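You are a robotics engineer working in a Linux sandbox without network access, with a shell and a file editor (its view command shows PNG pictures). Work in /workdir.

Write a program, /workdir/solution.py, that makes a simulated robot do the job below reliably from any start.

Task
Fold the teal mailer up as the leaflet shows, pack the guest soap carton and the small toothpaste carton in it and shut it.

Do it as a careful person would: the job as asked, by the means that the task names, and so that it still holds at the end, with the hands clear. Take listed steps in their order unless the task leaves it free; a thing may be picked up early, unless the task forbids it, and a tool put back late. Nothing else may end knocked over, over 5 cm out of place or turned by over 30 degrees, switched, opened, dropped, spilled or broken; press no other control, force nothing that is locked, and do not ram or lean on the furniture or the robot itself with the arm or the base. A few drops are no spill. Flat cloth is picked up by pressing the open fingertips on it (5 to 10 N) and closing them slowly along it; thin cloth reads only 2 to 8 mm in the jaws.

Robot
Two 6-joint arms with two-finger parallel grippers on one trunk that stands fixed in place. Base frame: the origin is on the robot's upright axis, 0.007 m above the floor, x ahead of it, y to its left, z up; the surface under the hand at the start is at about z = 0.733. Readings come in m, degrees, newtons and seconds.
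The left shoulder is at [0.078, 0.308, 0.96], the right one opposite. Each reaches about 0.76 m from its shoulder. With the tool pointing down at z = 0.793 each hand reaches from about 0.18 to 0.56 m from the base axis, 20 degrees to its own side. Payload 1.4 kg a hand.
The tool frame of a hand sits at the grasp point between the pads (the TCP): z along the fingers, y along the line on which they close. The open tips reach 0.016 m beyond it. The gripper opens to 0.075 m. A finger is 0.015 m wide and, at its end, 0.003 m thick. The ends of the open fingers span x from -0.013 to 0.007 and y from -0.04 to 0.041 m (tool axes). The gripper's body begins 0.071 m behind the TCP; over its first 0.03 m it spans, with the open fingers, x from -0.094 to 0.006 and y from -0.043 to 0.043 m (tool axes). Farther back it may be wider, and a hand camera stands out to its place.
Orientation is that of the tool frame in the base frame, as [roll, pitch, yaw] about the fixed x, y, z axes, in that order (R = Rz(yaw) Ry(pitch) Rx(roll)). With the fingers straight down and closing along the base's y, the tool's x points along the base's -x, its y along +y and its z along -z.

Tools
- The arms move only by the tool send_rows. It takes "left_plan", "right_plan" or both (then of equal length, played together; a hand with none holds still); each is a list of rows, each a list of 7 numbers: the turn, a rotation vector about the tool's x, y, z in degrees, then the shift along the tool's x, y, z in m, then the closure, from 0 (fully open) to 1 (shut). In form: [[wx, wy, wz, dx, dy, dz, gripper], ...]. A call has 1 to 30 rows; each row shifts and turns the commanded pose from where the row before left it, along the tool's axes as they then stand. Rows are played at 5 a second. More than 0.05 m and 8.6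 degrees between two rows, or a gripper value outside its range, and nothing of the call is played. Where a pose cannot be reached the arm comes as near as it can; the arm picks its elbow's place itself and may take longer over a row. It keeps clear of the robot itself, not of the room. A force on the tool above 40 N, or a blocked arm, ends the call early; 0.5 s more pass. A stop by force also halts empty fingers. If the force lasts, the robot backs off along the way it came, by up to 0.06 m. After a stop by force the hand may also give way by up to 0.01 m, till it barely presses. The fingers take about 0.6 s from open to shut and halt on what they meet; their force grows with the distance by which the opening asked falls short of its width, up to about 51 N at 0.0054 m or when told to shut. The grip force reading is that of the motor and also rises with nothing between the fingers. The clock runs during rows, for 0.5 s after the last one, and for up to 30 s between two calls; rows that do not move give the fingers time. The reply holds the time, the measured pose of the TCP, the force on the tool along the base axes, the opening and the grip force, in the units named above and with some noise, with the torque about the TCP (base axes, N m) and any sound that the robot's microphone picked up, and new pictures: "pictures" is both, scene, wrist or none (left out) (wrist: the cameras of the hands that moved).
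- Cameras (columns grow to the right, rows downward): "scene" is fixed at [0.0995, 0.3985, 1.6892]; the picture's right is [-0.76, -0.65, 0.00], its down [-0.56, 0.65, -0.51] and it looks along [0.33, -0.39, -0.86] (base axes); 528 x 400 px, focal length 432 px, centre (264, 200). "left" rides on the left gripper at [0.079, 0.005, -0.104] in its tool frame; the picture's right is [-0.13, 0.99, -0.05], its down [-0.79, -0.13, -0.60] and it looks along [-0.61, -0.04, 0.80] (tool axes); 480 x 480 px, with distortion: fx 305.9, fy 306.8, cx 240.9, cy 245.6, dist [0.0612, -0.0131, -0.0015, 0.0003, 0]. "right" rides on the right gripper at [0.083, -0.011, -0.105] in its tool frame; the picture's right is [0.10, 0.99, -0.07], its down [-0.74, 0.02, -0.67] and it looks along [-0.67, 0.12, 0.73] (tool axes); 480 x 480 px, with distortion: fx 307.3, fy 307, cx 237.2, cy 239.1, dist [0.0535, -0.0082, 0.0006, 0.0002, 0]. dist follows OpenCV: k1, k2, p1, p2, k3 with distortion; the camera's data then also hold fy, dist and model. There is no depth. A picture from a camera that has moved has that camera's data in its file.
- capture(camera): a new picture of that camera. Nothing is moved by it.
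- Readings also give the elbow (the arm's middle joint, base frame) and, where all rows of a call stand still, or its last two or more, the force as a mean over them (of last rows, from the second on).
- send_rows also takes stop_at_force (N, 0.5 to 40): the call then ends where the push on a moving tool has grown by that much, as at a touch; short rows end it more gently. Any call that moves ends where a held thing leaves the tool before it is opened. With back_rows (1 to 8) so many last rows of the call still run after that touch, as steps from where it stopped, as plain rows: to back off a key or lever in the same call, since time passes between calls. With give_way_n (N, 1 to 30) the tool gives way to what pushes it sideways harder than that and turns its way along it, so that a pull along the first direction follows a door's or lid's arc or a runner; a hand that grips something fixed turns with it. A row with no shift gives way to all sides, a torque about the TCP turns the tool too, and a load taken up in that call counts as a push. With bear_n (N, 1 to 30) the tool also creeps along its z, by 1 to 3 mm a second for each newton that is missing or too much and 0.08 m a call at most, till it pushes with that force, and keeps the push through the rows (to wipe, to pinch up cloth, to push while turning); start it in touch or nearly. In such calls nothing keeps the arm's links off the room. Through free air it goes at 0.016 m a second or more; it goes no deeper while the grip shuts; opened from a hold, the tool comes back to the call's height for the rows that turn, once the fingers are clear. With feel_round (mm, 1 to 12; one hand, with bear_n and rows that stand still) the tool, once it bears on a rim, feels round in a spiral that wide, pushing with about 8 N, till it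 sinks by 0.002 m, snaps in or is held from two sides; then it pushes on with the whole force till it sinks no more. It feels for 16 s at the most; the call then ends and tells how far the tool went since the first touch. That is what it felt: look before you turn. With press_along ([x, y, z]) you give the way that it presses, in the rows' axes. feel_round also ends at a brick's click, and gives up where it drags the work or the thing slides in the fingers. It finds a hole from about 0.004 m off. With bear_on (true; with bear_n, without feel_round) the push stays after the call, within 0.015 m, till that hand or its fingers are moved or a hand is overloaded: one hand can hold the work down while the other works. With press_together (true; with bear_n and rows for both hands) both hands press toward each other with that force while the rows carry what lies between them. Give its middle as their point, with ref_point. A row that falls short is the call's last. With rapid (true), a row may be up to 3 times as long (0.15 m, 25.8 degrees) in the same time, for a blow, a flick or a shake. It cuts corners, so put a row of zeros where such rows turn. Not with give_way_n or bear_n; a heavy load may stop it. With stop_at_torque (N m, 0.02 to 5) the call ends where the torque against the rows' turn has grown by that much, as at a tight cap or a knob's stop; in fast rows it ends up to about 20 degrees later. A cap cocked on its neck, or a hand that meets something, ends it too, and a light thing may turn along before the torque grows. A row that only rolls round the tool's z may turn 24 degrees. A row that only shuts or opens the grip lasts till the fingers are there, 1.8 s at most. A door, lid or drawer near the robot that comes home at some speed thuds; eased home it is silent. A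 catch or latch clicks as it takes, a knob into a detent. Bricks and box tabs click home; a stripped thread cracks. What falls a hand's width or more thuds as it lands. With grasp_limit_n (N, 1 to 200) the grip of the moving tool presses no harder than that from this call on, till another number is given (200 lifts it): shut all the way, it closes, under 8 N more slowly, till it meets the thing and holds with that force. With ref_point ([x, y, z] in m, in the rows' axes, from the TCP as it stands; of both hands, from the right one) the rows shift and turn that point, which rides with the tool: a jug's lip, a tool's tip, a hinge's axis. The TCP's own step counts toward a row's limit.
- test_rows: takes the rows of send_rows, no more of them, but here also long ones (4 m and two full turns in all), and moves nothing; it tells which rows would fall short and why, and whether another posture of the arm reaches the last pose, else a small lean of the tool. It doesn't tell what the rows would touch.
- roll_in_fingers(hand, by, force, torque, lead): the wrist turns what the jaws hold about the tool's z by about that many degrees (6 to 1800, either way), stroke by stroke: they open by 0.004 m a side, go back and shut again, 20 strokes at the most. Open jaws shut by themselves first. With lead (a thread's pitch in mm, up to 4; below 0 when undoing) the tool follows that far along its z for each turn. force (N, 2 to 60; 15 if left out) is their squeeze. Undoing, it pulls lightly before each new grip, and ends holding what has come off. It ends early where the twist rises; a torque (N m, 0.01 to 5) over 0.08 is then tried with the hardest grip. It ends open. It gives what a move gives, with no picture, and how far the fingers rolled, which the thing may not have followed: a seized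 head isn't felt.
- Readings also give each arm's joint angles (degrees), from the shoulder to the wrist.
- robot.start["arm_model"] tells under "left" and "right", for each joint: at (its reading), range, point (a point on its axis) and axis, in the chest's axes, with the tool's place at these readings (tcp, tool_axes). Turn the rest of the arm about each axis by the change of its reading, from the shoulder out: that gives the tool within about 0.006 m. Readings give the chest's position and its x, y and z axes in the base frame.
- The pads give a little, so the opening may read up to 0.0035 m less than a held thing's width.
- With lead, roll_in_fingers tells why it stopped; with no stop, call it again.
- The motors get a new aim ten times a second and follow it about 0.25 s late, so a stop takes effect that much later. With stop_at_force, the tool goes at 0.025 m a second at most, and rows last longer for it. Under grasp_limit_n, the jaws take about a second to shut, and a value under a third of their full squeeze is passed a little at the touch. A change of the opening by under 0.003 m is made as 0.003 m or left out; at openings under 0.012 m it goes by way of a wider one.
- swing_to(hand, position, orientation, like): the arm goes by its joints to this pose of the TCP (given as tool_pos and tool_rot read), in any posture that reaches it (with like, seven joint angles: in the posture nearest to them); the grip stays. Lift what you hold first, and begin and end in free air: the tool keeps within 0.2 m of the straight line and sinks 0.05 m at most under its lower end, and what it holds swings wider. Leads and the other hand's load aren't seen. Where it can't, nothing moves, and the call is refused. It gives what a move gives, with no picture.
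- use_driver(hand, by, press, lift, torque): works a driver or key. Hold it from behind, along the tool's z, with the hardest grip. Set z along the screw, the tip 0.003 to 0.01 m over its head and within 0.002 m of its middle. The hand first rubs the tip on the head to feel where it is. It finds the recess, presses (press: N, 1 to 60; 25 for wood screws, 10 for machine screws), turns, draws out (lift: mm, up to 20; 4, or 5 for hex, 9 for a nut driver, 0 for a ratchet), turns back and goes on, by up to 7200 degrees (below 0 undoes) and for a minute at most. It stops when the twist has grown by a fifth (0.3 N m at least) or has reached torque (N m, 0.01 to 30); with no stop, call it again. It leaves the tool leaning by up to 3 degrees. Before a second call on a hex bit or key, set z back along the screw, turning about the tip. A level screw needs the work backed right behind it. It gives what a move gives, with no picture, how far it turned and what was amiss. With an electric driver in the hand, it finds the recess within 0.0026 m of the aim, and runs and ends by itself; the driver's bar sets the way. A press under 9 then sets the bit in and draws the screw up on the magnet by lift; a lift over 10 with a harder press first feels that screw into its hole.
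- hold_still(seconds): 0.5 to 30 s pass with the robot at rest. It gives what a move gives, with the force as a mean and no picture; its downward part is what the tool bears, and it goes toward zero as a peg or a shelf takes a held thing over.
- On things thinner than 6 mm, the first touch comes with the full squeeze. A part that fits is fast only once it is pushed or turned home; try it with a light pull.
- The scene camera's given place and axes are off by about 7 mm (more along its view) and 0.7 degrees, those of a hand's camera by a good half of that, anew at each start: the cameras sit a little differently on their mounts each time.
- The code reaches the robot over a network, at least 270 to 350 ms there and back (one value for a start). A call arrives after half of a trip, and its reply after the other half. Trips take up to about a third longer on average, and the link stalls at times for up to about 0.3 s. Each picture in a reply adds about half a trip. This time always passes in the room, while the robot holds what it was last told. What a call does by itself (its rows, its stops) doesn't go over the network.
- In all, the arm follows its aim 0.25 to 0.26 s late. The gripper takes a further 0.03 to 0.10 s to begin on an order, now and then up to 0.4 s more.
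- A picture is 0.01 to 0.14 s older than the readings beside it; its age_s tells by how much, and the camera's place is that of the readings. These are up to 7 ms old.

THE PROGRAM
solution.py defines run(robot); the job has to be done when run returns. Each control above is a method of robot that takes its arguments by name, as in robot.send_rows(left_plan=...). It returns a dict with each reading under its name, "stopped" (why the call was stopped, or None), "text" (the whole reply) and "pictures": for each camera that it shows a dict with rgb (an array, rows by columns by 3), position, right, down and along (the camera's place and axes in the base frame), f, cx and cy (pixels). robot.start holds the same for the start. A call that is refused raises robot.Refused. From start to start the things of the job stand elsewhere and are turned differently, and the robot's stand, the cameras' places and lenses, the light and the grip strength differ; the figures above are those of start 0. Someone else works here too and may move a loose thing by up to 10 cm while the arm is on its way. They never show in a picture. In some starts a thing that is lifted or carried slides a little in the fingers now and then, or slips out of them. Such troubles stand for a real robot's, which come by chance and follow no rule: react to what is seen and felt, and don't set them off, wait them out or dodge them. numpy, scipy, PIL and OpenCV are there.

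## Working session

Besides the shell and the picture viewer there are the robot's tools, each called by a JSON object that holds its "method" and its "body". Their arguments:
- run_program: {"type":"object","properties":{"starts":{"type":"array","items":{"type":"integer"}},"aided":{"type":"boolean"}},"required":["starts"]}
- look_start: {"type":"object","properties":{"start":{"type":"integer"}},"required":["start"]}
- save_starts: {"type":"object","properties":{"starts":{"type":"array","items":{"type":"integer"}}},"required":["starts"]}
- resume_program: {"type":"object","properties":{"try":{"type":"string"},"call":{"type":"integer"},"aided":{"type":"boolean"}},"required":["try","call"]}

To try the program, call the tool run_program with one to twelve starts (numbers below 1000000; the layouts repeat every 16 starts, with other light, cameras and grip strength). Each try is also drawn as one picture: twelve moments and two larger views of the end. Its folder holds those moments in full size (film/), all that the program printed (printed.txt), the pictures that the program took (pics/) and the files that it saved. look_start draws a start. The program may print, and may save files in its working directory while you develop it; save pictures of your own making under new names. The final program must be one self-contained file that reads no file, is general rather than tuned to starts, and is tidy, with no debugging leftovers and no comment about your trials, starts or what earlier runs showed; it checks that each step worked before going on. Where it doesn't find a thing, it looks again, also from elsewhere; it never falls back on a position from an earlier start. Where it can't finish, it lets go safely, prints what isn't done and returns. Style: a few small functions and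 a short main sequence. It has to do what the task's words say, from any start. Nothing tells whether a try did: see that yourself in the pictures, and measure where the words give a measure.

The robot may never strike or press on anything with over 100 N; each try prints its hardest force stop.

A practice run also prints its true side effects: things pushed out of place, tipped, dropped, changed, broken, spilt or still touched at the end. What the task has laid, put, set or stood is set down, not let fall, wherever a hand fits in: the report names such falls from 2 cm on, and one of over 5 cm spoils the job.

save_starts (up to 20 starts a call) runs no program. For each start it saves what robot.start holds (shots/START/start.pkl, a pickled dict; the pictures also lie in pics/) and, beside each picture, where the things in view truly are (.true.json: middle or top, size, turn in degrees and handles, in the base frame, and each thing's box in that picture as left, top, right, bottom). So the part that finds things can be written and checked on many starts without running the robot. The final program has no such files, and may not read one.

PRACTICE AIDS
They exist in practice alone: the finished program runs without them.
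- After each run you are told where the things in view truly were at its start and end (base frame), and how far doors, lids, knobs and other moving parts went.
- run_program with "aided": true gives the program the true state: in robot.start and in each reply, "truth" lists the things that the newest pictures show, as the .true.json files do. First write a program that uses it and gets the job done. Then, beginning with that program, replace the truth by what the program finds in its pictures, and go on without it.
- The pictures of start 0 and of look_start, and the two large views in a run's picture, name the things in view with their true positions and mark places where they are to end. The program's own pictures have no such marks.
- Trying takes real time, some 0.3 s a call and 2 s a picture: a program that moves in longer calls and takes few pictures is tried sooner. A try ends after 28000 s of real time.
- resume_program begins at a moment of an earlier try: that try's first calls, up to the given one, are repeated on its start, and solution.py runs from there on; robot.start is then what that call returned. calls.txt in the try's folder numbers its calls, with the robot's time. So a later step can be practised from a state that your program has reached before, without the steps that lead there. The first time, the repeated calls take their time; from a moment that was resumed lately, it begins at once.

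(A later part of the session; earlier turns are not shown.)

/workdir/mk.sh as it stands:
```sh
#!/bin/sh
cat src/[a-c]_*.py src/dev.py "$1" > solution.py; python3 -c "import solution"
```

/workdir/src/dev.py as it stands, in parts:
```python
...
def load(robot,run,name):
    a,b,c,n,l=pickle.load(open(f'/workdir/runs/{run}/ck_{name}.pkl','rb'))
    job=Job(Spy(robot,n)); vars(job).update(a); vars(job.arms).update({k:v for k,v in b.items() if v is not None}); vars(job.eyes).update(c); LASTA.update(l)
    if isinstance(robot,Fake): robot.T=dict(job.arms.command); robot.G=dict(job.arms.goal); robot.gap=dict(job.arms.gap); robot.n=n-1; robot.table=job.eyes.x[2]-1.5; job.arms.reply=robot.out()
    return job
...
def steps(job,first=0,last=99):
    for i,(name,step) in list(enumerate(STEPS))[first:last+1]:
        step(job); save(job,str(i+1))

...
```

```bash
cd /workdir && cat src/c_4ears.py src/c_5sides.py src/c_6lid.py src/c_7main.py; cat all.py
```

```text
    # ------------------------------------------------------------ the ears

    def at_front(self, hand, height, gap, force=0):
        """A hand astride the front wall."""
        return self.at([42 * SIGN[hand], -56.6 - gap / 8, height], fork(hand, 25), -force * UP, gap)

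    def hold_front(self, hand):
        self.arms.move({hand: [self.at_front(hand, 100, 50)]}, speed=150, rest=2)
        self.see(hand)
        self.arms.move({hand: [self.at_front(hand, 20, 50), self.at_front(hand, 20, 0)]}, rest=6, grasp_limit_n=30)
        self.arms.move({hand: [self.at_front(hand, 19, 0, 10)]})

    def let_go(self, hand):
        """Open the jaws round a wall and draw them up off it."""
        T = self.arms.goal[hand]
        self.arms.move({hand: [Stop(T), Stop(pose(2 * UP) @ T, gap=36)]}, rest=2, grasp_limit_n=200)
        self.arms.move({hand: [Stop(pose(40 * UP) @ T @ pose(-40 * UP))]})

    def get_behind(self, hand, name, spot, rot):
        """Bring the shut jaws round an ear's outer edge to a spot on its back."""
        panel = inverse(self.frame) @ self.eyes.panel(name)
        self.arms.move({hand: [self.at(apply(panel, spot + [out * SIGN[hand], 0, -behind]) + height * UP, rot, gap=0)
                               for out, behind, height in ((35, 0, 50), (28, 18, 8), (0, 14, 0))]}, speed=120)

    def break_ear(self, hand, name, spot, rot):
        """Push a back ear over its crease's first stiffness with the finger's edge, then turn the hand clear of the wing."""
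        edge_on = blade(hand, 55, 20)
        self.get_behind(hand, name, spot, edge_on)
        self.eyes.expect('back', 72, 3)
        self.fold(hand, name, [(self.eyes.angle(name), spot, edge_on), (60, spot, edge_on)], 1)
        self.eyes.expect(name, 13, 5)
        behind = apply(inverse(self.frame) @ self.eyes.panel(name), spot)
        aside = behind + [30 * SIGN[hand], 0, 6]
        self.arms.move({hand: [self.at(behind, edge_on), self.at(aside, edge_on), self.at(aside, rot), self.at(behind, rot)]})

    def fold_ear(self, hand, wall):
        """Push an ear in, far enough for it to spring back to a right angle. Tells whether it has."""
        arms, eyes, s, name = self.arms, self.eyes, SIGN[hand], f'{wall} ear{SIDE[hand]}'
        way, first, last, heading = {'back': (1, fork(hand, 50, 22), fork(hand, 50, 15), 20),
                                     'front': (-1, fork(hand, 42, 22), fork(hand, 45), 90)}[wall]
        start, end, slope = np.array([132 * s, 77 * way, -4]), np.array([128 * s, 90 * way, -4]), eyes.angle(wall)
        (self.break_ear if wall == 'back' else self.get_behind)(hand, name, start, first)
        folded = self.fold(hand, name, [(eyes.angle(name), start, first), (65, start, first), (100, end, last), (160, end, last)], 1)
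        arms.robot.hold_still(seconds=2)
        arms.move({hand: [self.at([70 * s, 10 * way, 45], last), self.at([130 * s, 0, 75], last),
                          self.at([(145 - 25 * way) * s, -15, 88], aim(90 + heading * s, 30), gap=60)]}, rest=2)
        eyes.expect(wall, slope, 5)
        eyes.gauge(name, (0, 15, 30, 45, 88)[:4 + folded])
        eyes.loosen(2, 2, 4)
        eyes.look(*HANDS)
        return eyes.angle(name) > 58

    def fold_ears(self):
        for hand in 'right', 'left':
            self.hold_front(OTHER[hand])
            self.eyes.loosen(3, 2, 3)
            self.see(hand)
            for wall in 'back', 'front':
                if not any(self.fold_ear(hand, wall) for _ in range(3)):
                    raise Trouble(f'the {hand} {wall} ear does not stay folded')
            if hand == 'right':
                self.let_go('left')
                self.arms.move({'left': [self.at([-170, 0, 90], fork('left', 30), gap=60)]})

    # ------------------------------------------------------------ the side walls

    def at_side(self, hand, gap, back=90, away=0, tip=0, force=0):
        """A hand astride its side's back ear, with the back wall at an angle and the mailer tipped to that side."""
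        s = SIGN[hand]
        box = self.eyes.box @ about(PANELS['outer' + SIDE[hand]].hinge, turn([0, tip * s, 0]))
        ear = about(PANELS['back'].hinge, turn([back - 90, 0, 0])) @ pose([89.7 * s, 20, 24], blade(hand, 0, 33))
        return Stop(box @ ear @ pose(-away * UP), -force * UP, gap)

    def hold_side(self, hand):
        """Take hold of the back ear, and set the back wall upright by it."""
        arms, eyes = self.arms, self.eyes
        arms.move({hand: [self.at_side(hand, 50, max(eyes.angle('back'), 80), 75)]}, speed=150, rest=2)
        eyes.loosen(3, 1.5, 3)
        self.see(*HANDS)
        back = eyes.angle('back')
        arms.move({hand: [self.at_side(hand, 50, back, 40), self.at_side(hand, 50, back), self.at_side(hand, 0, back)]},
                  speed=60, rest=5)
        arms.move({hand: [self.at_side(hand, 0, back + t * (90 - back), force=10 * t) for t in (.25, .5, .75, 1)]}, speed=40)
        eyes.expect('back', 87, 4)
        eyes.expect('back ear' + SIDE[hand], 90, 0)

    def raise_side(self, hand):
        """While the other hand tips the mailer, get a finger under the side wall, and stand it up."""
        arms, s, holder = self.arms, SIGN[hand], OTHER[hand]

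        def finger(x, z, speed=None):
            return self.at([x * s, -5, z], blade(hand, 50), gap=0, speed=speed)

        def hold(tip, force):
            return self.at_side(holder, 0, back, tip=tip, force=force)

        arms.move({hand: [finger(200, 110), finger(255, 50)]}, speed=150, rest=2)
        self.eyes.loosen(3, 1.5, 2)
        self.see(hand)
        back = 90 + np.clip(87 - self.eyes.angle('back'), 0, 12 if hand == 'right' else 0)
        self.eyes.expect('back', 88, 2)
        arms.move({holder: [hold(0, 10), hold(0, 2), hold(7, 2)]}, rest=2)
        arms.move({hand: [finger(240, 2, 60), finger(212, 2, 50)]})
        arms.move({holder: [hold(0, 10)], hand: [finger(206, 22)]}, speed=30)
        self.fold(hand, 'outer' + SIDE[hand], [(0, [206 * s, -5, 20], blade(hand, 50)),
                                               (88, [208 * s, 2, 19], blade(hand, 45, 26))], .7)

    def at_roll(self, hand, x, z, lean, gap, force=1):
        """Jaws across the side wall, by the place of the inner finger."""
        s, rot = SIGN[hand], blade(hand, lean, 33)
        return self.at([x * s, 5, z] - rot[:, 1] * s * gap / 2, rot, -force * UP, gap)

    def seat_tabs(self, hand):
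        """Squeeze the side wall flat; then, with the lightest grip, draw its inner layer down till both tabs click."""
        arms = self.arms
        for _ in range(5):
            arms.move({hand: [self.at_roll(hand, 88, 18, 0, 0)]}, rest=4)
            for force in 3, 7, 11, 15, 19:
                arms.move({hand: [self.at_roll(hand, 88, 13, 0, 0, force)]}, rest=4, grasp_limit_n=2)
                if arms.clicks >= 2:
                    return
            arms.move({hand: [self.at_roll(hand, 88, 16, 0, 0), self.at_roll(hand, 78, 20, 0, 18)]}, rest=3, grasp_limit_n=200)
        raise Trouble(f'the tabs of the {hand} wall do not go into their slots')

    def fold_side(self, hand):
        """Stand the side wall up and roll it over the ears with one finger, the other backing it."""
        self.hold_side(OTHER[hand])
        self.let_go(hand)
        self.arms.clicks = 0
        self.raise_side(hand)
        for spot in ROLL_OVER:
            self.arms.move({hand: [self.at_roll(hand, *spot)]}, speed=20)
        self.seat_tabs(hand)
        for name, angle in ('outer', 90), ('top', 81), ('inner', 99), ('front ear', 90), ('back ear', 90):
            self.eyes.expect(name + SIDE[hand], angle, 0)
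        self.let_go(hand)
        self.eyes.loosen(4, 2, 1)
        self.eyes.look(hand)

    def fold_sides(self):
        for hand in 'right', 'left':
            self.fold_side(hand)
        self.let_go('right')
        for wall in 'front', 'back':
            self.eyes.expect(wall, 89.5, 1)
        self.view()

    # ------------------------------------------------------------ the lid

    def at_lid(self, hand, out, ahead, gap, force=0):
        """A hand that points across at the upright lid, its jaws' middle so far ahead of it."""
        lid = self.eyes.panel('lid') @ pose([0, 170, 0], turn([-90, 0, 0]))
        return Stop(lid @ pose([out * SIGN[hand], -ahead, 0], fork(hand, 72)), -force * lid[:3, 1], gap)

    def hold_lid(self, hand):
        self.arms.move({hand: [self.at_lid(hand, 165, 60, 60), self.at_lid(hand, 165, 0, 60)]}, speed=150, rest=2)
        self.arms.move({hand: [self.at_lid(hand, 66, 0, 60), self.at_lid(hand, 66, 0, 0)]}, rest=5)

    def at_flap(self, angle):
        """A frame on the flap's crease: like the box's, but for the flap's turn."""
        return self.eyes.panel('lid') @ pose(PANELS['flap'].hinge, turn([angle - 90, 0, 0]))

    def break_flap(self, hand):
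        """Take the flap in the jaws and roll it over the crease's first stiffness."""
        def stop(angle, out, gap):
            return Stop(self.at_flap(angle) @ pose([out * SIGN[hand], 0, 26], fork(hand, 80)), gap=gap)

        self.arms.move({hand: [self.at([170 * SIGN[hand], -10, 190], fork(hand, 60), gap=50), stop(0, 130, 50)]}, speed=150)
        self.arms.move({hand: [stop(0, 52, 50), stop(0, 52, 0)]}, rest=5)
        self.arms.move({hand: [stop(angle, 52, 0) for angle in (18, 36, 54, 72)]}, rest=5)
        self.arms.move({hand: [stop(58, 52, 0), stop(42, 52, 0), stop(42, 52, 30), stop(42, 105, 30)]})

    def fold_flap(self, hand):
        """Push the flap down with one finger, and squeeze it on the lid; it springs back to a right angle."""
        def stop(angle, radius, gap, force=0, out=10):
            flap, lid = self.at_flap(angle), self.at_flap(0)[:3, :3]
            middle = apply(flap, [out * SIGN[hand], 3, radius]) + lid[:, 1] * gap / 2
            return Stop(pose(middle, lid @ fork(hand, 50 - angle / 12)), -force * self.at_flap(angle - 15)[:3, 1], gap)

        self.arms.move({hand: [stop(25, 58, 62, out=95), stop(25, 46, 62)]})
        self.arms.move({hand: [stop(45, 41, 62, 1), stop(65, 41, 62, 3), stop(85, 41, 62, 3), stop(105, 41, 62, 3),
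                               stop(122, 41, 54, 2), stop(133, 41, 42, 2)]}, speed=30, rest=8)
        self.arms.move({hand: [stop(100, 43, 62), stop(60, 50, 62), stop(45, 55, 62, out=150)]}, speed=60)
        self.eyes.expect('flap', 76, 5)

    def fold_wing(self, hand):
        """Push the wing round with one finger, and squeeze it flat on the lid; it springs back to over a right angle."""
        for force in 3, 5, 7:
            for spot in ((160, 0, 0), (160, -25, 0), (123, -20, 0), (123, 8, 0, 1), (117, 21, 0, force), (107, 28, 6, force),
                         (94, 20, 36, force / 2), (78, 4, 70), (64, 2, 62), (54, 2, 40)):
                self.arms.move({hand: [self.at_lid(hand, *spot)]}, speed=50)
            self.arms.move({hand: [self.at_lid(hand, 50, 2, 0)]}, rest=12)
            if self.arms.width(hand) > 3.5:
                self.eyes.expect('wing' + SIDE[hand], 175, 3)
                return
            self.arms.move({hand: [self.at_lid(hand, 55, -4, 12), self.at_lid(hand, 160, -4, 12)]})
        raise Trouble(f'the {hand} wing does not fold')

    def break_lid(self):
        """Roll the lid forward with both hands, which hold the wings; then let the wings go."""
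        for angle in 15, 30, 45, 58, 45, 31:
            self.eyes.expect('lid', angle, 5)
            self.arms.move({h: [self.at_lid(h, 50, 2, 0)] for h in HANDS}, rest=12 * (angle > 50))
        self.arms.move({h: [self.at_lid(h, 52, 8, 44), self.at_lid(h, 70, 12, 60), self.at_lid(h, 120, 12, 60)] for h in HANDS}, speed=50)
        for side in '+-':
            self.eyes.expect('wing' + side, 102, 5)

    def tuck(self):
        """Lower the lid with one finger of the open jaws, while the other leads the flap in behind the front wall."""
        arms, eyes = self.arms, self.eyes

        def stop(lid, flap, radius, force, away=0):
            eyes.expect('lid', lid, 4)
            front = apply(inverse(self.frame) @ self.at_flap(flap), [5, 2, radius])
            span = apply(inverse(self.frame) @ eyes.panel('lid'), [5, 182, -2]) - front
            rot = fork('right', 46 - lid / 6, max(np.degrees(np.arctan(span[2] / span[1])), -8))
            gap = min(np.linalg.norm(span), FULL_OPEN)
            return self.at(front - rot[:, 1] * gap / 2 + away * UP, rot, force, gap)

        hold = self.press([-86, -25, 64], blade('left', 58, 20), 14)
        lid, flap = eyes.angle('lid'), eyes.angle('flap')
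        arms.move({'left': hold, 'right': [self.at([130, -10, 185], fork('right', 40), gap=72), stop(lid, flap, 45, 0 * UP, 25)]})
        for key in ((lid, flap, 45, [0, 0, -1]), (30, 84, 45, [0, 2, -2]), (37, 99, 45, [0, 2, -2]), (45, 114, 45, [0, 2, -2]), (55, 114, 45, [0, 1.5, -2]),
                    (64, 113, 40, [0, 1.5, -3]), (71, 108, 30, [0, 1, -4]), (77, 70, 24, [0, 0, -4])):
            arms.move({'right': [stop(*key)]}, speed=30, rest=2)
        arms.move({'left': [hold[1], hold[0], self.at([-190, -60, 120], aim(35, 35), gap=60)]})
        arms.move({'right': [stop(83, 30, 20, -4 * UP)]}, speed=30, rest=10)
        arms.move({'right': [stop(82, 5, 26, 0 * UP), stop(82, 5, 26, 0 * UP, 50)]}, speed=40)

    def press_lid(self):
        spot, rot = np.array([0, -35, 66]), blade('right', 30)
        self.arms.move({'right': [self.at(spot + 60 * UP, rot, gap=0), *self.press(spot, rot, 10)]}, speed=60, rest=25)
        self.arms.move({'right': [self.at(spot, rot), self.at(spot + 45 * UP, rot)]}, speed=30)

    def is_flush(self):
        """Sight along the top of the mailer from both sides: nothing teal may stand out above its front."""
        self.arms.move({h: [self.at([150 * s, -40, 115], fork(h, 40)), self.at([115 * s, -40, 97], fork(h, 68), gap=FULL_OPEN)]
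                        for h, s in SIGN.items()}, rest=2)
        heights, proud = np.arange(40, 100, .5), []
        for view in map(self.eyes.shoot, HANDS):
            front, back = (sample(view.teal, view.pixels(apply(self.frame, [0, y, 0] + heights[:, None] * UP))) for y in (-40, 35))
            proud.append(max(heights * (front > .5)) - max(heights * (back > .5)))
        return abs(np.mean(proud)) < 3

    def fold_lid(self):
        self.view()
        self.centre()
        self.hold_lid('left')
        self.break_flap('right')
        self.fold_flap('right')
        self.fold_wing('right')
        self.arms.move({'left': [self.at_lid('left', 66, 0, 40), self.at_lid('left', 160, 0, 40)]})
        self.fold_wing('left')
        self.break_lid()
        self.view()
        self.require(45, 105, 'flap')
        self.require(75, 135, 'wing+', 'wing-')

    def shut_lid(self):
        eyes = self.eyes
        for _ in range(4):
            if eyes.angle('lid') < 70:
                self.tuck()
            self.press_lid()
            if self.is_flush():
                return
            self.watch(*HANDS)
            eyes.expect('flap', 90, 0)
            eyes.gauge('lid', (25, 40, 55, 70, 84))
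            if eyes.angle('lid') < 60:
                eyes.gauge('flap', (50, 65, 80, 95))
            self.see(*CAMERAS)
        raise Trouble('the lid does not stay shut')

    def give_up(self, hand):
        """Set down what a hand carries, let go and draw it back."""
        arms, T = self.arms, self.arms.goal[hand]
        if hand == self.laden:
            with suppress(Trouble):
                arms.move({hand: [Stop(pose((self.eyes.x[2] + 8 - T[2, 3]) * UP) @ T)]}, stop_at_force=10)
        T = arms.goal[hand]
        arms.move({hand: [Stop(T, gap=min(arms.width(hand) + 25, FULL_OPEN))]}, rest=3, grasp_limit_n=200)
        arms.move({hand: [Stop(pose(20 * UP) @ T @ pose(-70 * UP))]})


STEPS = (
    ('find the mailer', Job.survey),
    ('make room', Job.make_room),
    ('fold the front and back walls up', Job.fold_walls),
    ('turn the mailer to the robot', Job.face_robot),
    ('fold the ears in', Job.fold_ears),
    ('roll the side walls over', Job.fold_sides),
    ('pack the soap', lambda job: job.pack(SOAP)),
    ('pack the toothpaste', lambda job: job.pack(TOOTHPASTE)),
    ('fold the flap and the wings', Job.fold_lid),
    ('shut the lid', Job.shut_lid),
)


def run(robot):
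    job = Job(robot)
    for done, (_, step) in enumerate(STEPS):
        try:
            step(job)
        except (Trouble, robot.Refused) as trouble:
            print(f'Stopped, as {trouble}. Not done:', '; '.join(name for name, _ in STEPS[done:]))
            for hand in HANDS:
                with suppress(Trouble, robot.Refused):
                    job.give_up(hand)
            return
    print('The mailer is folded, packed and shut.')
def main(robot):
    steps(Job(Spy(robot)))
```

```bash
cd /workdir && sed -n 108,170p src/b_vision.py; cat src/dev.py
```

```text
    wrist = pose(apply(T, -WRIST_TO_TIP), turn([0, 0, q[0]]) @ turn([0, q[1:4].sum(), 0]))
    links = [apply(wrist, [-65, 0, 0]), *np.linspace(apply(wrist, [0, 0, -WRIST_LINK]), elbow + 40 * up, 6),
             *np.linspace(elbow, shoulder(hand), 6)]
    balls = np.array(balls)
    return np.r_[np.c_[apply(T, balls[:, :3]), balls[:, 3]], np.c_[links, np.full(len(links), 46)]]


class View:
    """A picture with its lens and its camera's pose."""

    def __init__(self, name, picture):
        self.name, self.lens, self.rgb = name, picture, picture['rgb'].astype(np.float32)
        axes = Rotation.from_matrix(np.c_[picture['right'], picture['down'], picture['along']]).as_matrix()
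        self.camera = pose(np.array(picture['position']) * 1000, axes)
        red, self.green, _ = cv2.split(cv2.GaussianBlur(self.rgb, (0, 0), .7))
        self.tint = self.green - red
        self.teal = self.tint > .3 * self.green + 4

    def pixels(self, points, camera=None):
        local = apply(inverse(self.camera if camera is None else camera), points)
        x, y = np.moveaxis(np.clip(local[..., :2] / np.maximum(local[..., 2:], 1e-3), -1.2, 1.2), -1, 0)
        k1, k2, p1, p2, _ = self.lens.get('dist', np.zeros(5))
        r = x * x + y * y
        gain = 1 + k1 * r + k2 * r * r
        x, y = x * gain + 2 * p1 * x * y + p2 * (r + 2 * x * x), y * gain + p1 * (r + 2 * y * y) + 2 * p2 * x * y
        f = self.lens['f']
        return np.stack([self.lens['cx'] + f * x, self.lens['cy'] + self.lens.get('fy', f) * y], -1)

    def outline(self, poses):
        """For each pixel, 1 where a panel would cover it."""
        cover = np.zeros(self.teal.shape, np.float32)
        for i, T in enumerate(poses):
            cv2.fillPoly(cover, [np.int32(self.pixels(apply(T, RIM[RIM_PANEL == i])).round())], 1)
        return cover

    def shows(self, pixels, margin=4):
        return ((pixels > margin) & (pixels < np.array(self.tint.shape[::-1]) - 1 - margin)).all(-1)


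def sample(image, pixels):
    return map_coordinates(image, [pixels[..., 1], pixels[..., 0]], np.float32, order=1, mode='nearest')


def teal_edges(view, pixels, normals, reach):
    """How far along each normal the nearest edge from teal to something else lies; inf where there is none."""
    steps = np.arange(-np.ceil(np.max(reach)) - 3, np.ceil(np.max(reach)) + 3.1, .25)
    line = pixels[:, None] + normals[:, None] * steps[:, None]
    tint, teal = sample(view.tint, line), sample(view.teal, line) > .5
    drop = (tint[:, :-8] - tint[:, 8:])[:, 7:-7]
    peak = (drop[:, 1:-1] >= drop[:, :-2]) & (drop[:, 1:-1] > drop[:, 2:])
    edge = peak & teal[:, 2:-22] & (drop[:, 1:-1] > .3 * tint[:, 2:-22] + 2)
    edge &= (np.reshape(reach, (-1, 1)) < 9) | ~teal[:, 24:]
    away = np.where(edge, steps[12:-12], np.inf)
    away = away[np.arange(len(away)), abs(away).argmin(1)]
    return np.where(abs(away) <= reach, away, np.inf)


def camera_mount(view, tips, gap):
    """The camera's pose on its hand, corrected by where the picture shows the fingertips."""
    points, along = [], []
    for side in 1, -1:
        corners = np.array([(-24.8, 0, -23), (-6.5, 0, 0), (5, 0, 0), (5, 2.7, 0), (5.3, 6.6, -23)])
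        corners = (corners + [0, gap / 2, 0]) * [1, side, 1]

# ======== development harness
import pickle, os, glob, time, traceback
np.set_printoptions(precision=1, suppress=True, linewidth=200)
SHORT={'front wall':'front','back wall':'back','lid':'lid','tuck flap':'flap'}
for s_,S_ in(('right','R'),('left','L')):
    for a_,b_ in(('outer wall','outer'),('wall top','top'),('inner wall','inner'),('front ear','fear'),('back ear','bear'),('lid wing','wing')): SHORT[f'{s_} {a_}']=b_+S_
class Spy:
    def __init__(s,robot,n=0):
        s.r=robot; s.start=robot.start; s.Refused=robot.Refused; s.n=n; s.last=robot.start
    def __getattr__(s,name):
        if name.startswith('__'): raise AttributeError(name)
        def f(**kw):
            s.n+=1
            r=getattr(s.r,name)(**kw)
            if name!='test_rows':
                s.last=r
                if not dry() and JOB[0]: trace(s,name,kw)
                ex=[l for l in r['text'].split('\n') if l and not l.startswith(('clock','left_','left j','right_','right j','chest','pictures','taken'))]
                if ex or r.get('stopped'): print(f'   [{s.n}] TEXT',ex,*[f'{k}={r[k]}' for k in r if r.get('stopped') and k.startswith(HANDS) and 'left the tool' not in r['stopped'] and k.split('_')[0] in r['stopped'] and 'torque' not in k])
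            return r
        return f
TR={}
def trace(spy,name,kw):
    job=JOB[0]; arms=job.arms; F=job.frame; keep=arms.reply; o=[]
    fs=[f.name for f in traceback.extract_stack() if hasattr(Job,f.name) and f.name!='__init__']
    if name=='send_rows':
        arms.reply=spy.last
        for h in HANDS:
            if h+'_plan' in kw: o+=[h[0]+'%.0f,%.0f,%.0f'%tuple((inverse(F)@arms.where(h))[:3,3]),'F%.0f,%.0f,%.0f'%tuple(felt(arms,h)@F[:3,:3]),'w%.0f'%arms.width(h)]+['f%.1f'%np.linalg.norm(arms.force[h])]*(fs[-1:]==['fold'])
        arms.reply=keep
    v=true_angles(spy); B=true_box(spy); T=things(spy)
    if B is not None: v.update(X=B[0,3],Y=B[1,3],Z=B[2,3],yaw=rotvec(B[:3,:3])[2])
    if 'teal mailer' in T: v['tilt']=T['teal mailer']['tilt']
    for n,k in('guest soap carton','s'),('small toothpaste carton','p'):
        if n in T: v.update({k+a:1000*c for a,c in zip('xyz',T[n]['centre'])}); v[k+'tilt']=T[n]['tilt']; v[k+'yaw']=T[n]['yaw']
    ch={k:x for k,x in v.items() if abs(x-TR.get(k,0))>(.7 if k[:3] in('top','out') else 1.4)}; TR.update(ch)
    if o or ch:
        with open('trace.txt','a') as f: builtins.print(spy.n,fs[-1] if fs else '',*o,*[f'{k}={x:.0f}' for k,x in sorted(ch.items())],file=f)
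def things(spy): return {t['name']:t for t in spy.last.get('truth',[])}
def true_angles(spy): return {SHORT[n[12:]]:t['now'] for n,t in things(spy).items() if 'now' in t}
def true_box(spy):
    T=things(spy); m=T.get('teal mailer')
    A=[];W=[]
    if m: A.append((0,0));W.append(m['centre'])
    for n,p in(('front wall',(0,-56.6)),('back wall',(0,56.6)),('right outer wall',(93,0)),('left outer wall',(-93,0))):
        t=T.get('teal mailer '+n)
        if t:
            A.append(p);W.append(t['pivot'])
    if len(A)<2: return m and pose(np.array(m['centre'])*1000,turn([0,0,m['yaw']]))
    A=np.array(A)@[1,1j]; z=np.mean(W,0)[2]*1000; W=np.array(W)@[1000,1000j,0]
    r=np.vdot(A-A.mean(),W-W.mean())+(1e4*np.exp(1j*np.radians(m['yaw'])) if m else 0); r/=abs(r); c=W.mean()-r*A.mean()
    return pose([c.real,c.imag,z],turn([0,0,np.degrees(np.angle(r))]))
def show(arms,B,tag,pics=('scene',),hands=HANDS):
    spy=arms.robot
    for c in pics:
        r=spy.capture(camera=c); im=r['pictures'][c]['rgb']
        cv2.imwrite(f'{spy.n:04d}_{tag}_{c}.jpg',(im if c=='scene' else im[::-1,::-1])[...,::-1])
    m=things(spy).get('teal mailer',{})
    print(f'[{spy.n}]',tag,*[f"{h[0]} {apply(inverse(B),arms.where(h)[:3,3])} e{(arms.where(h)-arms.goal[h])[:3,3]@B[:3,:3]} F{np.array(arms.reply[h+'_force'])@B[:3,:3]} w{arms.width(h):.1f}" for h in hands],m.get('centre'),m.get('yaw'),m.get('tilt'),' '.join(f'{k}={v:.0f}' for k,v in sorted(true_angles(spy).items()) if abs(v)>.5))
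def felt(arms,h):
    q=joints(h,arms.reading(h))[0]; d=joints(h,arms.command[h])[0]-q-arms.lead[h]*JOINT_FRICTION
    w=1/(JOINT_FRICTION*JOINT_STIFFNESS)
    return np.linalg.lstsq(levers(h,q)*w[:,None],np.radians(d)*JOINT_STIFFNESS*w,rcond=None)[0]
def balls(h,T,gap=75):
    q=joints(h,T)[0]; d=np.array([cos(q[0]),sin(q[0]),0]); k=[shoulder(h)+20*d]
    for L,a in zip((UPPER_ARM,FOREARM,WRIST_LINK),(q[1],q[1]+q[2]-ELBOW_BEND,q[1]+q[2]+q[3])): k.append(k[-1]+L*(sin(a)*d+[0,0,cos(a)]))
    W=pose(k[3],turn([0,0,q[0]])@turn([0,q[1:4].sum(),0])); g=gap/2
    H=np.array([(80,0,-123,17),(40,0,-125,6),(10,0,-127,6),(-45,0,-135,32),(-45,0,-180,34)]+[(x,s*y,z,r) for s in(1,-1) for x,y,z,r in[(-5,g+3,-15,8),(-14,g+5,-38,13),(-10,g+3,-60,15),(-55,g+3,-65,15),(-15,20,-92,23),(-72,20,-88,23)]])
    out=[(*apply(W,p[:3]),p[3]) for p in[(-65,0,0,44),(0,0,-74,42)]]+[(*(k[1]+(k[2]-k[1])*t+[0,0,40*(1-t)]),50) for t in np.linspace(0,.8,6)]
    return np.r_[np.c_[apply(T,H[:,:3]),H[:,3]],out]
BALL='cam stalk stalk body wrist'.split()+2*'tip fing fing2 fback base baseb'.split()+['motor','j4']+['fore']*6
def clearance(T,gap,table):
    b={h:balls(h,T[h],gap[h]) for h in HANDS}; L,R=b['left'],b['right']; o={}
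    d=np.linalg.norm(L[:,None,:3]-R[:,:3],axis=-1)-L[:,3,None]-R[:,3]; i,j=divmod(d.argmin(),len(R)); o['arms']=(d.min()-15,BALL[i]+'-'+BALL[j])
    for h in HANDS:
        c=b[h]; d=np.linalg.norm(np.maximum(0,[c[:,0]-168,abs(c[:,1])-380,800-c[:,2],c[:,2]-915]),axis=0)-c[:,3]; o[h[0]+'body']=(d.min()-5,BALL[d.argmin()])
        d=c[:,2]-c[:,3]-table; d[[5,11]]=99; o[h[0]+'table']=(d.min()-5,BALL[d.argmin()])
        q,room=joints(h,T[h]); o[h[0]+'reach']=(room-2,str(q.round()))
    return o
DENSE=np.r_[RIM-RIM_OUT*.7,[p for p in np.mgrid[-224:225:8,-116:286:8,:1].reshape(3,-1).T]]; DENSE=DENSE[panel_at(DENSE)>=0]; DENSE_P=panel_at(DENSE)
def touches(T,gap,x):
    o={}; W=place(panel_poses(Tracker.box_of(x),x[6:22])[DENSE_P],DENSE)
    for h in HANDS:
        X,Y,S=(apply(inverse(T[h]),W)*[1,1,-1]).T; Y=abs(Y); k=[0,23,51,71,87]; g=gap[h]/2
        D={'fing':np.max([X-5,np.interp(S,k,[-6,-25,-51,-72,-90])-X,g-Y,Y-g-np.interp(S,k,[2.7,6.5,16,25,25]),25-S,S-87],0),
           'body':np.max([X-5,-95-X,Y-43,87-S,S-117],0),'cyl':np.max([np.hypot(X+45,Y)-32,117-S,S-200],0)}
        for n,b in zip(BALL,balls(h,T[h])):
            if n in('cam','stalk','motor','j4','fore'): D[n]=np.minimum(D.get(n,99),np.linalg.norm(W-b[:3],axis=1)-b[3])
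        for n,d in D.items():
            for i in set(DENSE_P[d<float(os.environ.get('M',-.5))]): o[f'{h[0]} {n}/{NAMES[i]}']=(d[DENSE_P==i].min(),'')
    return o
class Fake:
    Refused=KeyError
    def __init__(s,start,table):
        s.start=dict(start); s.state=dict(start); s.table=table; s.n=0; s.rows=0; s.gap={h:75 for h in HANDS}
        s.T={h:Arms(s).reading(h) for h in HANDS}; s.G=dict(s.T)
    def out(s):
        s.n+=1
        for h in HANDS:
            t=s.T[h]@TIP_TO_TCP; s.state.update({h+'_tool_pos':t[:3,3]/1000,h+'_tool_rot':Rotation.from_matrix(t[:3,:3]).as_euler('xyz',degrees=True),h+'_gripper_width':s.gap[h]/1000})
        return dict(s.state,text='',stopped=None)
    def swing_to(s,hand,position,orientation):
        s.T[hand]=pose(np.array(position)*1000,Rotation.from_euler('xyz',orientation,degrees=True).as_matrix())@inverse(TIP_TO_TCP); return s.out()
    def send_rows(s,**k):
        w={}
        for i in range(len(k.get('left_plan') or k['right_plan'])):
            s.rows+=1
            for h in HANDS:
                if h+'_plan' in k:
                    r=np.array(k[h+'_plan'][i]); s.T[h]=s.T[h]@TIP_TO_TCP@pose(r[3:6]*1000,turn(r[:3]))@inverse(TIP_TO_TCP); s.gap[h]=75*(1-r[6])
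                    if np.linalg.norm(r[:3])>8.6 or np.linalg.norm(r[3:6])>.05: print('ROW TOO LONG',r)
                    s.G[h]=GOALS[h].pop(0) if GOALS[h] else s.G[h]
            x=EYES[0].x; last=i==len(k.get('left_plan') or k['right_plan'])-1; same=np.allclose(x,getattr(s,'x',x)) or i>12
            for n,v in [x for x in clearance(s.T,s.gap,s.table).items() if 'table' not in x[0]]+list(clearance(s.G,s.gap,s.table).items())+(list(touches(s.G,s.gap,x).items()) if last or same else []):
                if v[0]<w.get(n,(0,))[0]: w[n]=(round(v[0]),v[1],i)
        GOALS['left'].clear(); GOALS['right'].clear()
        s.x=x.copy()
        old=getattr(s,'old',{}); new={n:v for n,v in w.items() if n not in old or s.n-old[n][1]>3 or v[0]<old[n][0]-5}
        s.old={**old,**{n:(v[0] if n in new else old[n][0],s.n) for n,v in w.items()}}
        if new: print(f'  !! call {s.n+1} {sys._getframe(5).f_code.co_name}','; '.join(f'{n} {v[1]} {v[0]} @{v[2]}' for n,v in new.items()))
        return s.out()
    def capture(s,**k): return s.out()
    hold_still=capture
def is_dry(arms): return isinstance(arms.robot.r,Fake)
GOALS={h:[] for h in HANDS}; _row=Arms.step
def _logged(self,hand,stop): GOALS[hand].append(stop.pose); return _row(self,hand,stop)
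Arms.step=_logged
EYES=[None]; _init=Tracker.__init__
def _noted(self,arms): _init(self,arms); EYES[0]=self
Tracker.__init__=_noted
def overlay(tr,view,x=None,k=1):
    x=tr.x if x is None else x
    i,flat,px,n=tr.edges(view,x); d=teal_edges(view,px,n,2) if len(i) else []
    im=cv2.resize(np.uint8(view.rgb),None,fx=k,fy=k,interpolation=cv2.INTER_CUBIC)
    for p,e in zip(px,d): cv2.circle(im,tuple(np.int32(np.round((p+.5)*k-.5))),1,(255,255,0) if np.isfinite(e) else (255,0,0),-1)
    return (im if view.name=='scene' else im[::-1,::-1])[...,::-1]
CFG={'pics':True}
_look=Tracker.look
def _dev_look(self,*cams,**k):
    spy=self.arms.robot
    if not isinstance(spy,Spy): return _look(self,*cams,**k)
    if is_dry(self.arms):
        for h in HANDS: self.mount.setdefault(h,inverse(Arms(spy).reading(h))@View(h,spy.start['pictures'][h]).camera)
        return True
    before=(self.x.copy(),self.cov.copy())
    ok=_look(self,*cams,**k); vs=self.views; B=true_box(spy); A=true_angles(spy)
    name=lambda n:n.replace('front ear','fear').replace('back ear','bear').replace('+','R').replace('-','L')
    ang=' '.join(f"{name(n)}={self.angle(n):.0f}/{A.get(name(n),np.nan):.0f}" for n in NAMES[1:] if abs(self.angle(n)-A.get(name(n),self.angle(n)))>3 or abs(self.angle(n)-LASTA.get(n,0))>2.5)
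    LASTA.update({n:self.angle(n) for n in NAMES[1:] if name(n)+'=' in ang})
    print(f'[{spy.n}] look'+('' if ok else ' FAILED'),*[v.name[0]+'%d/%d'%self.support([v],self.x) for v in vs],self.x[[0,1,5]].round().astype(int),'' if B is None else f'err{(self.x[:3]-B[:3,3]).round().astype(int)}',ang)
    for v in vs: cv2.imwrite(f'{spy.n:04d}_{v.name}.jpg',overlay(self,v))
    pickle.dump((before,[(v.name,v.lens,v.joints,v.gaps) for v in vs],self.mount,dict(self.arms.force),k,A,B),open(f'look{spy.n:04d}.pkl','wb'))
    return ok
LASTA={}
Tracker.look=_dev_look
_search=Tracker.search
def _dev_search(self,span,swivel,*c):
    if isinstance(self.arms.robot,Spy) and is_dry(self.arms):
        if swivel>100: B=true_box(self.arms.robot); self.x[:3]=B[:3,3]; self.x[5]=rotvec(B[:3,:3])[2]
        return
    _search(self,span,swivel,*c)
    if len(c)>1: print('SEARCH',self.x[[0,1,5]])
Tracker.search=_dev_search
def save(job,name):
    r=job.arms.robot; job.arms.robot=None; rep=job.arms.reply; job.arms.reply=None
    pickle.dump(({k:({tuple(c):T for c,T in v.items()} if k=='cartons' else v) for k,v in vars(job).items() if k not in('arms','eyes')},vars(job.arms),{k:v for k,v in vars(job.eyes).items() if k not in('arms','views')},r.n,LASTA),open(f'ck_{name}.pkl','wb'))
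    job.arms.robot=r; job.arms.reply=rep; print(f'== ck {name} call {r.n}')
def load(robot,run,name):
    a,b,c,n,l=pickle.load(open(f'/workdir/runs/{run}/ck_{name}.pkl','rb'))
    job=Job(Spy(robot,n)); vars(job).update(a); vars(job.arms).update({k:v for k,v in b.items() if v is not None}); vars(job.eyes).update(c); LASTA.update(l)
    if isinstance(robot,Fake): robot.T=dict(job.arms.command); robot.G=dict(job.arms.goal); robot.gap=dict(job.arms.gap); robot.n=n-1; robot.table=job.eyes.x[2]-1.5; job.arms.reply=robot.out()
    return job
def rep(job,tag,h,off=(0,0,0)):
    arms=job.arms; F=job.frame
    if is_dry(arms): return
    B=true_box(arms.robot)
    print(arms.robot.n,tag,apply(inverse(F)@arms.where(h),off),'F',felt(arms,h)@F[:3,:3],*[f'{k}={v:.0f}' for k,v in sorted(true_angles(arms.robot).items()) if abs(v-LASTT.get(k,0))>.9],'' if B is None else (inverse(F)@B)[:3,3].round().astype(int))
    LASTT.update({k:v for k,v in true_angles(arms.robot).items() if abs(v-LASTT.get(k,0))>.9})
LASTT={}
JOB=[None]; _jinit=Job.__init__; _move=Arms.move
def _jnoted(self,robot): _jinit(self,robot); JOB[0]=self
Job.__init__=_jnoted
import sys
def _dev_move(self,paths,**k):
    _move(self,paths,**k); f=sys._getframe(1).f_code.co_name
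    if f in CFG.get('rep',()):
        h=list(paths)[-1]
        if f in CFG.get('shoot',()): [self.robot.capture(camera=c) for c in HANDS]
        rep(JOB[0],f'{f[:7]} {h[0]} w{self.width(h):.0f}',h)
Arms.move=_dev_move

CNAME={SOAP:'guest soap carton',TOOTHPASTE:'small toothpaste carton'}
def dry(): return JOB[0] is not None and is_dry(JOB[0].arms)
_tm=TableMap.__init__; _fc=find_carton; _choose=Tracker.choose; _holds=Job.holds; _tabs=Job.seat_tabs
def _dev_tm(self,eyes,hand):
    if dry(): self.level=eyes.x[2]-1.5; self.bare=np.ones(GRID.shape[:2],bool); return
    _tm(self,eyes,hand)
    if JOB[0]:
        spy=eyes.arms.robot; self.truth=things(spy); self.n=spy.n
        pickle.dump((eyes.x,eyes.mount,hand,{k:v for k,v in eyes.arms.reply.items() if k!='pictures'},spy.last),open(f'map{spy.n:04d}.pkl','wb'))
TableMap.__init__=_dev_tm
def find_carton(maps,carton):
    if dry():
        if JOB[0].cartons.get(carton) is not None: return JOB[0].cartons[carton]
        t=things(JOB[0].arms.robot)[CNAME[carton]]; return pose([*np.array(t['centre'][:2])*1000,maps[0].level],turn([0,0,t['yaw']]))
    o=[]
    for m in maps:
        b=m.match(carton); t=m.truth.get(CNAME[carton]); e=None if t is None else np.array(b[2:])-np.array(t['centre'][:2])*1000
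        o.append(f"{b[0]:.2f}"+(f"{e.round().astype(int)}{(b[1]-t['yaw']+90)%180-90:.0f}" if t and np.linalg.norm(e)<50 else 'x'))
    print(f'[{maps[-1].n}]',carton.name[:5],*o)
    return _fc(maps,carton)
def _dev_choose(self,o,*a):
    if dry(): return len(o)-1
    vs=[]; sh=self.shoot; self.shoot=lambda n:(vs.append(sh(n)),vs[-1])[1]; r=_choose(self,o,*a); del self.shoot
    S=np.array([[(self.evidence(v)*v.outline(p)).sum() for p in o] for v in vs])
    print(f'[{self.arms.robot.n}]','choose' if r==len(o)-1 else 'CHOOSE',r,*[v.name[0]+str(np.int32(k-k[-1])[:-1]) for v,k in zip(vs,S)])
    return r
Tracker.choose=_dev_choose
_inside=Job.find_inside; _require=Job.require; _flush=Job.is_flush; _width=Arms.width
def _dev_inside(self,h,y):
    if dry():
        with suppress(AttributeError): _inside(self,h,y)
        CFG['k']=CFG.get('k',0)+1; return 24*(CFG['k']%2)
    r=_inside(self,h,y); B=true_box(self.arms.robot); T=things(self.arms.robot)
    print(f'[{self.arms.robot.n}] inside',r,*[apply(inverse(B),np.array(T[n]['centre'])*1000).round() for n in CNAME.values() if n in T and B is not None]); return r
Job.find_inside=_dev_inside
def _dev_flush(self):
    if dry():
        with suppress(Exception): _flush(self)
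        return True
    m=np.mean; np.mean=lambda a,*k,**kw:(isinstance(a,list) and len(a)==2 and np.ndim(a)==1 and print('proud',a,true_angles(self.arms.robot).get('lid')),m(a,*k,**kw))[1]
    try: return _flush(self)
    finally: np.mean=m
Job.is_flush=_dev_flush
Arms.width=lambda self,h: 5 if dry() and sys._getframe(1).f_code.co_name=='fold_wing' else _width(self,h)
def _dev_require(self,lo,hi,*n):
    if dry(): return
    print('require',*['%s %.0f %d/%d'%(k,self.eyes.angle(k),*self.eyes.support(self.eyes.views,self.eyes.x,k)) for k in n]); _require(self,lo,hi,*n)
Job.require=_dev_require
Job.holds=lambda self,h,c: dry() or _holds(self,h,c) or bool(print(f'[{self.arms.robot.n}] NOT HELD',c.name,self.arms.width(h)))
def _dev_tabs(self,h):
    if dry(): self.arms.clicks=2
    return _tabs(self,h)
Job.seat_tabs=_dev_tabs
def steps(job,first=0,last=99):
    for i,(name,step) in list(enumerate(STEPS))[first:last+1]:
        step(job); save(job,str(i+1))

import builtins
def print(*a):
    if dry(): return builtins.print(*a)
    with open('log.txt','a') as f: builtins.print(*a,file=f)
def run(robot):
    try: main(robot)
    except Exception as e:
        t=traceback.extract_tb(e.__traceback__); m=('EXC',repr(e),[(f.name,f.lineno) for f in t[2:]]); print(*m)
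        if not dry():
            builtins.print(*m)
            for c in ('scene',*HANDS): robot.capture(camera=c)
def auto(robot,run,name):
    here=Arms(robot); best=[]
    for d in glob.glob(f'/workdir/runs/{run}_*/ck_{name}.pkl'):
        b=pickle.load(open(d,'rb'))[1]; best.append((sum(np.linalg.norm((b['command'][h]-here.reading(h))[:3,3]) for h in HANDS),d.split('/')[-2]))
    t=robot.start['clock']
    for e,d in sorted(best):
        n=pickle.load(open(f'/workdir/runs/{d}/ck_{name}.pkl','rb'))[3]
        if abs(robot.start['chest position'][2])>0 and clock_of(d,n,t): return load(robot,d,name)
def clock_of(d,n,t):
    for l in open(f'/workdir/runs/{d}/calls.txt'):
        w=re.findall(r'[\d.]+',l)
        if w and w[0]==str(n): return abs(float(w[1])-t)<1.5
def fine(job,tag,h='right'):
    a=job.arms; A=true_angles(a.robot); S=h[0].upper(); T=inverse(job.frame)@a.where(h)
    builtins.print(a.robot.n,tag,T[:3,3].round(1),'F',felt(a,h)@job.frame[:3,:3],f"w{a.width(h):.1f} g{a.reply[h+'_finger_force']:.0f}",*[f"{k}={A.get(k+S,np.nan):.1f}" for k in('outer','top','inner')],'clicks',a.clicks)
```

```bash
cd /workdir && cat > e31.py <<'E'
def main(robot):
    job=load(robot,'079_start28','6'); steps(job,6)
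E
./mk.sh e31.py && python3 -c "import solution" && grep -n "== ck" runs/079_start28/log.txt
```

```text
6:== ck 1 call 22
13:== ck 2 call 72
26:== ck 3 call 152
31:== ck 4 call 175
44:== ck 5 call 270
54:== ck 6 call 345
57:== ck 7 call 365
61:== ck 8 call 388
68:== ck 9 call 445
73:== ck 10 call 478
```

{"method": "resume_program", "body": {"try": "079_start28", "call": 345, "aided": true}}

```text
start 28: the program ran to its end; ended at 1248 s after 237 calls; force stops 0; side effects: gift box hangs over the edge; picture: runs/080_start28/film.png
truly, at the start (base frame, m): teal mailer middle [0.437, -0.099, 0.737], turned -102.0 degrees; guest soap carton middle [0.53, 0.239, 0.745], turned 87.0 degrees; teal mailer inside top [0.441, -0.099, 0.738], turned -102.0 degrees; small toothpaste carton middle [0.558, -0.36, 0.745], turned -51.0 degrees; teal mailer left front ear middle [0.376, 0.032, 0.737], turned to -0.0 degrees (shut 90.0, open 0.0); teal mailer front wall middle [0.351, -0.08, 0.737], turned to 0.0 degrees (shut 90.0, open 0.0); teal mailer left outer wall middle [0.462, 0.024, 0.737], turned to -0.0 degrees (shut 90.0, open 0.0); teal mailer left wall top middle [0.47, 0.058, 0.737], turned to 0.0 degrees (shut 90.0, open 0.0); teal mailer left inner wall middle [0.477, 0.091, 0.737], turned to 0.0 degrees (shut 90.0, open 0.0); teal mailer right inner wall middle [0.397, -0.289, 0.737], turned to 0.0 degrees (shut 90.0, open 0.0); teal mailer right front ear middle [0.328, -0.193, 0.737], turned to -0.0 degrees (shut 90.0, open 0.0); teal mailer right wall top middle [0.404, -0.255, 0.737], turned to 0.0 degrees (shut 90.0, open 0.0); teal mailer left back ear middle [0.545, -0.004, 0.737], turned to 0.0 degrees (shut 90.0,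 open 0.0); teal mailer back wall middle [0.523, -0.117, 0.737], turned to -0.0 degrees (shut 90.0, open 0.0); teal mailer right outer wall middle [0.411, -0.221, 0.737], turned to -0.0 degrees (shut 90.0, open 0.0)
truly, at the end (base frame, m): teal mailer middle [0.309, 0.025, 0.737], turned -103.0 degrees; guest soap carton middle [0.333, 0.02, 0.748], turned -100.0 degrees; small toothpaste carton middle [0.259, -0.013, 0.78], turned -102.0 degrees; teal mailer left lid wing middle [0.326, 0.1, 0.823], turned to 103.1 degrees (shut 90.0, open 0.0); teal mailer left wall top middle [0.328, 0.113, 0.8], turned to 93.6 degrees (shut 90.0, open 0.0); teal mailer left outer wall middle [0.329, 0.116, 0.769], turned to 89.6 degrees (shut 90.0, open 0.0); teal mailer left inner wall middle [0.328, 0.109, 0.769], turned to 85.7 degrees (shut 90.0, open 0.0); teal mailer right wall top middle [0.289, -0.063, 0.8], turned to 94.8 degrees (shut 90.0, open 0.0); teal mailer tuck flap middle [0.263, 0.035, 0.865], turned to 72.1 degrees (shut 90.0, open 0.0); teal mailer right lid wing middle [0.293, -0.048, 0.824], turned to 109.0 degrees (shut 90.0, open 0.0); teal mailer lid middle [0.325, 0.021, 0.839], turned to 43.7 degrees (shut 90.0, open 0.0); teal mailer right outer wall middle [0.288, -0.067, 0.769], turned to 89.6 degrees (shut 90.0, open 0.0); teal mailer right inner wall middle [0.29, -0.06, 0.768], turned to 84.5 degrees (shut 90.0, open 0.0); teal mailer front wall middle [0.253, 0.037, 0.768], turned to 89.6 degrees (shut 90.0, open 0.0); teal mailer back wall middle [0.363, 0.013, 0.769], turned to 91.1 degrees (shut 90.0, open 0.0)
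truly, parts that move: teal mailer left front ear turns from 90 (shut) to 0 (open) degrees: -0 at the start, -23 to 163.2 on the way, 89.5 at the end; teal mailer front wall turns from 90 (shut) to 0 (open) degrees: 0 at the start, 0 to 146.3 on the way, 89.6 at the end; teal mailer left outer wall turns from 90 (shut) to 0 (open) degrees: -0 at the start, -0 to 90.4 on the way, 89.6 at the end; teal mailer left wall top turns from 90 (shut) to 0 (open) degrees: 0 at the start, 0 to 99.5 on the way, 93.6 at the end; teal mailer left inner wall turns from 90 (shut) to 0 (open) degrees: 0 at the start, 0 to 105.9 on the way, 85.7 at the end; teal mailer right inner wall turns from 90 (shut) to 0 (open) degrees: 0 at the start, 0 to 107.6 on the way, 84.5 at the end; teal mailer right front ear turns from 90 (shut) to 0 (open) degrees: -0 at the start, -23 to 162.6 on the way, 89.5 at the end; teal mailer right wall top turns from 90 (shut) to 0 (open) degrees: 0 at the start, 0 to 99.4 on the way, 94.8 at the end
EXC Trouble('the lid does not stay shut') [('steps', 1637), ('shut_lid', 1351)]
```

```bash
cd /workdir && cat runs/080_start28/log.txt | cut -c1-220 | head -70
```

```text
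[349] soap 1.19[-20  14]1
[358] look s44/45 l14/16 r116/137 [419  -1 -92] err[-8 10  2] 
[365] look l44/66 [420   1 -93] err[-11  14   2] 
[365] inside 0.9999999999999964 [-1. 24. 11.] [429.  49.   8.]
== ck 7 call 366
[371] tooth 0.71[0 6]0
[373] tooth 0.67[ 0 -6]0
[382] look s94/97 l146/160 r15/17 [423  -4 -93] err[-9  9  2] 
[389] look FAILED r2/44 [423  -4 -93] err[ -9 -36   2] 
[389] inside 2.0 [ 0. 23. 11.] [ 59. -17.  48.]
== ck 8 call 390
[394] look s145/159 l168/172 r128/192 [ 424   42 -101] err[-8 10  2] 
[396] look l88/101 [ 424   42 -101] err[-8 10  2] 
[405] look s48/53 l149/168 r141/158 [422   2 -90] err[-6 10  2] 
[449] look s53/57 l175/189 r163/178 [424   7 -91] err[-6 12  1] back=91/91 lid=26/26 flap=72/71 wingR=104/103 wingL=105/103
require flap 72 50/60
require wing+ 104 28/31 wing- 105 32/33
== ck 9 call 449
proud [np.float64(31.0), np.float64(21.0)] 42.3
[473] CHOOSE 3 l[-4559 -2134    99   209] r[-4568 -1933   245   204]
[476] look s19/31 l96/139 r113/139 [393  12 -89] err[-6 11  1] lid=46/42 flap=90/72 topR=81/92 innerR=99/87 wingR=105/110 topL=81/85 innerL=99/95
   [484] TEXT ['stopped in row 4 (right hand): the held thing left the tool; the commanded pose is now the measured one']
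proud [np.float64(18.5), np.float64(33.0)] 43.4
[501] CHOOSE 3 l[-4997 -2274   227   213] r[-5028 -2557  -336   164]
[504] look FAILED s8/51 l11/125 r1/121 [393  12 -89] err[27  5  1] lid=70/43 flap=90/72 topR=81/95 innerR=99/85 topL=81/93 innerL=99/86
[507] look FAILED s9/51 l15/125 r1/121 [393  12 -89] err[27  5  1] lid=70/43 flap=90/72 topR=81/95 innerR=99/85 topL=81/93 innerL=99/86
SEARCH [363.4  11.8 -93.6]
[513] look s31/53 l75/103 r61/91 [358  15 -90] err[-9  8  1] back=87/91 lid=66/43 flap=90/72 topR=81/95 innerR=99/85 topL=81/93 innerL=99/86
   [522] TEXT ['stopped in row 4 (right hand): the held thing left the tool; the commanded pose is now the measured one']
proud [np.float64(2.0), np.float64(99.5)] 43.5
[538] CHOOSE 3 l[-4771 -2069   271   232] r[-4339 -2066   -43   235]
[541] look FAILED s2/52 l7/109 r2/87 [358  15 -90] err[24 -9  1] back=87/91 lid=70/44 flap=90/72 topR=81/95 innerR=99/85 topL=81/94 innerL=99/86
[544] look FAILED s2/52 l7/109 r2/87 [358  15 -90] err[24 -9  1] back=87/91 lid=70/44 flap=90/72 topR=81/95 innerR=99/85 topL=81/94 innerL=99/86
SEARCH [ 327.7   25.5 -105.1]
[550] look s22/26 l169/197 r59/93 [326  33 -99] err[-7  9  1] lid=45/44 flap=90/72 topR=81/95 innerR=99/85 topL=81/94 innerL=99/86 wingL=107/103
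proud [np.float64(15.0), np.float64(15.5)] 43.7
[574] CHOOSE 2 l[-3762  -383  1022   155] r[-335  412  940  631]
[576] CHOOSE 0 l[1393  911  374] r[-978 -807 -311]
[579] look s20/23 l171/185 r65/101 [ 301   34 -101] err[-7  9  1] back=90/91 flap=70/72 topR=81/95 innerR=99/84 wingR=105/109 topL=81/94 innerL=99/86 wingL=107/103
EXC Trouble('the lid does not stay shut') [('steps', 1637), ('shut_lid', 1351)]
```

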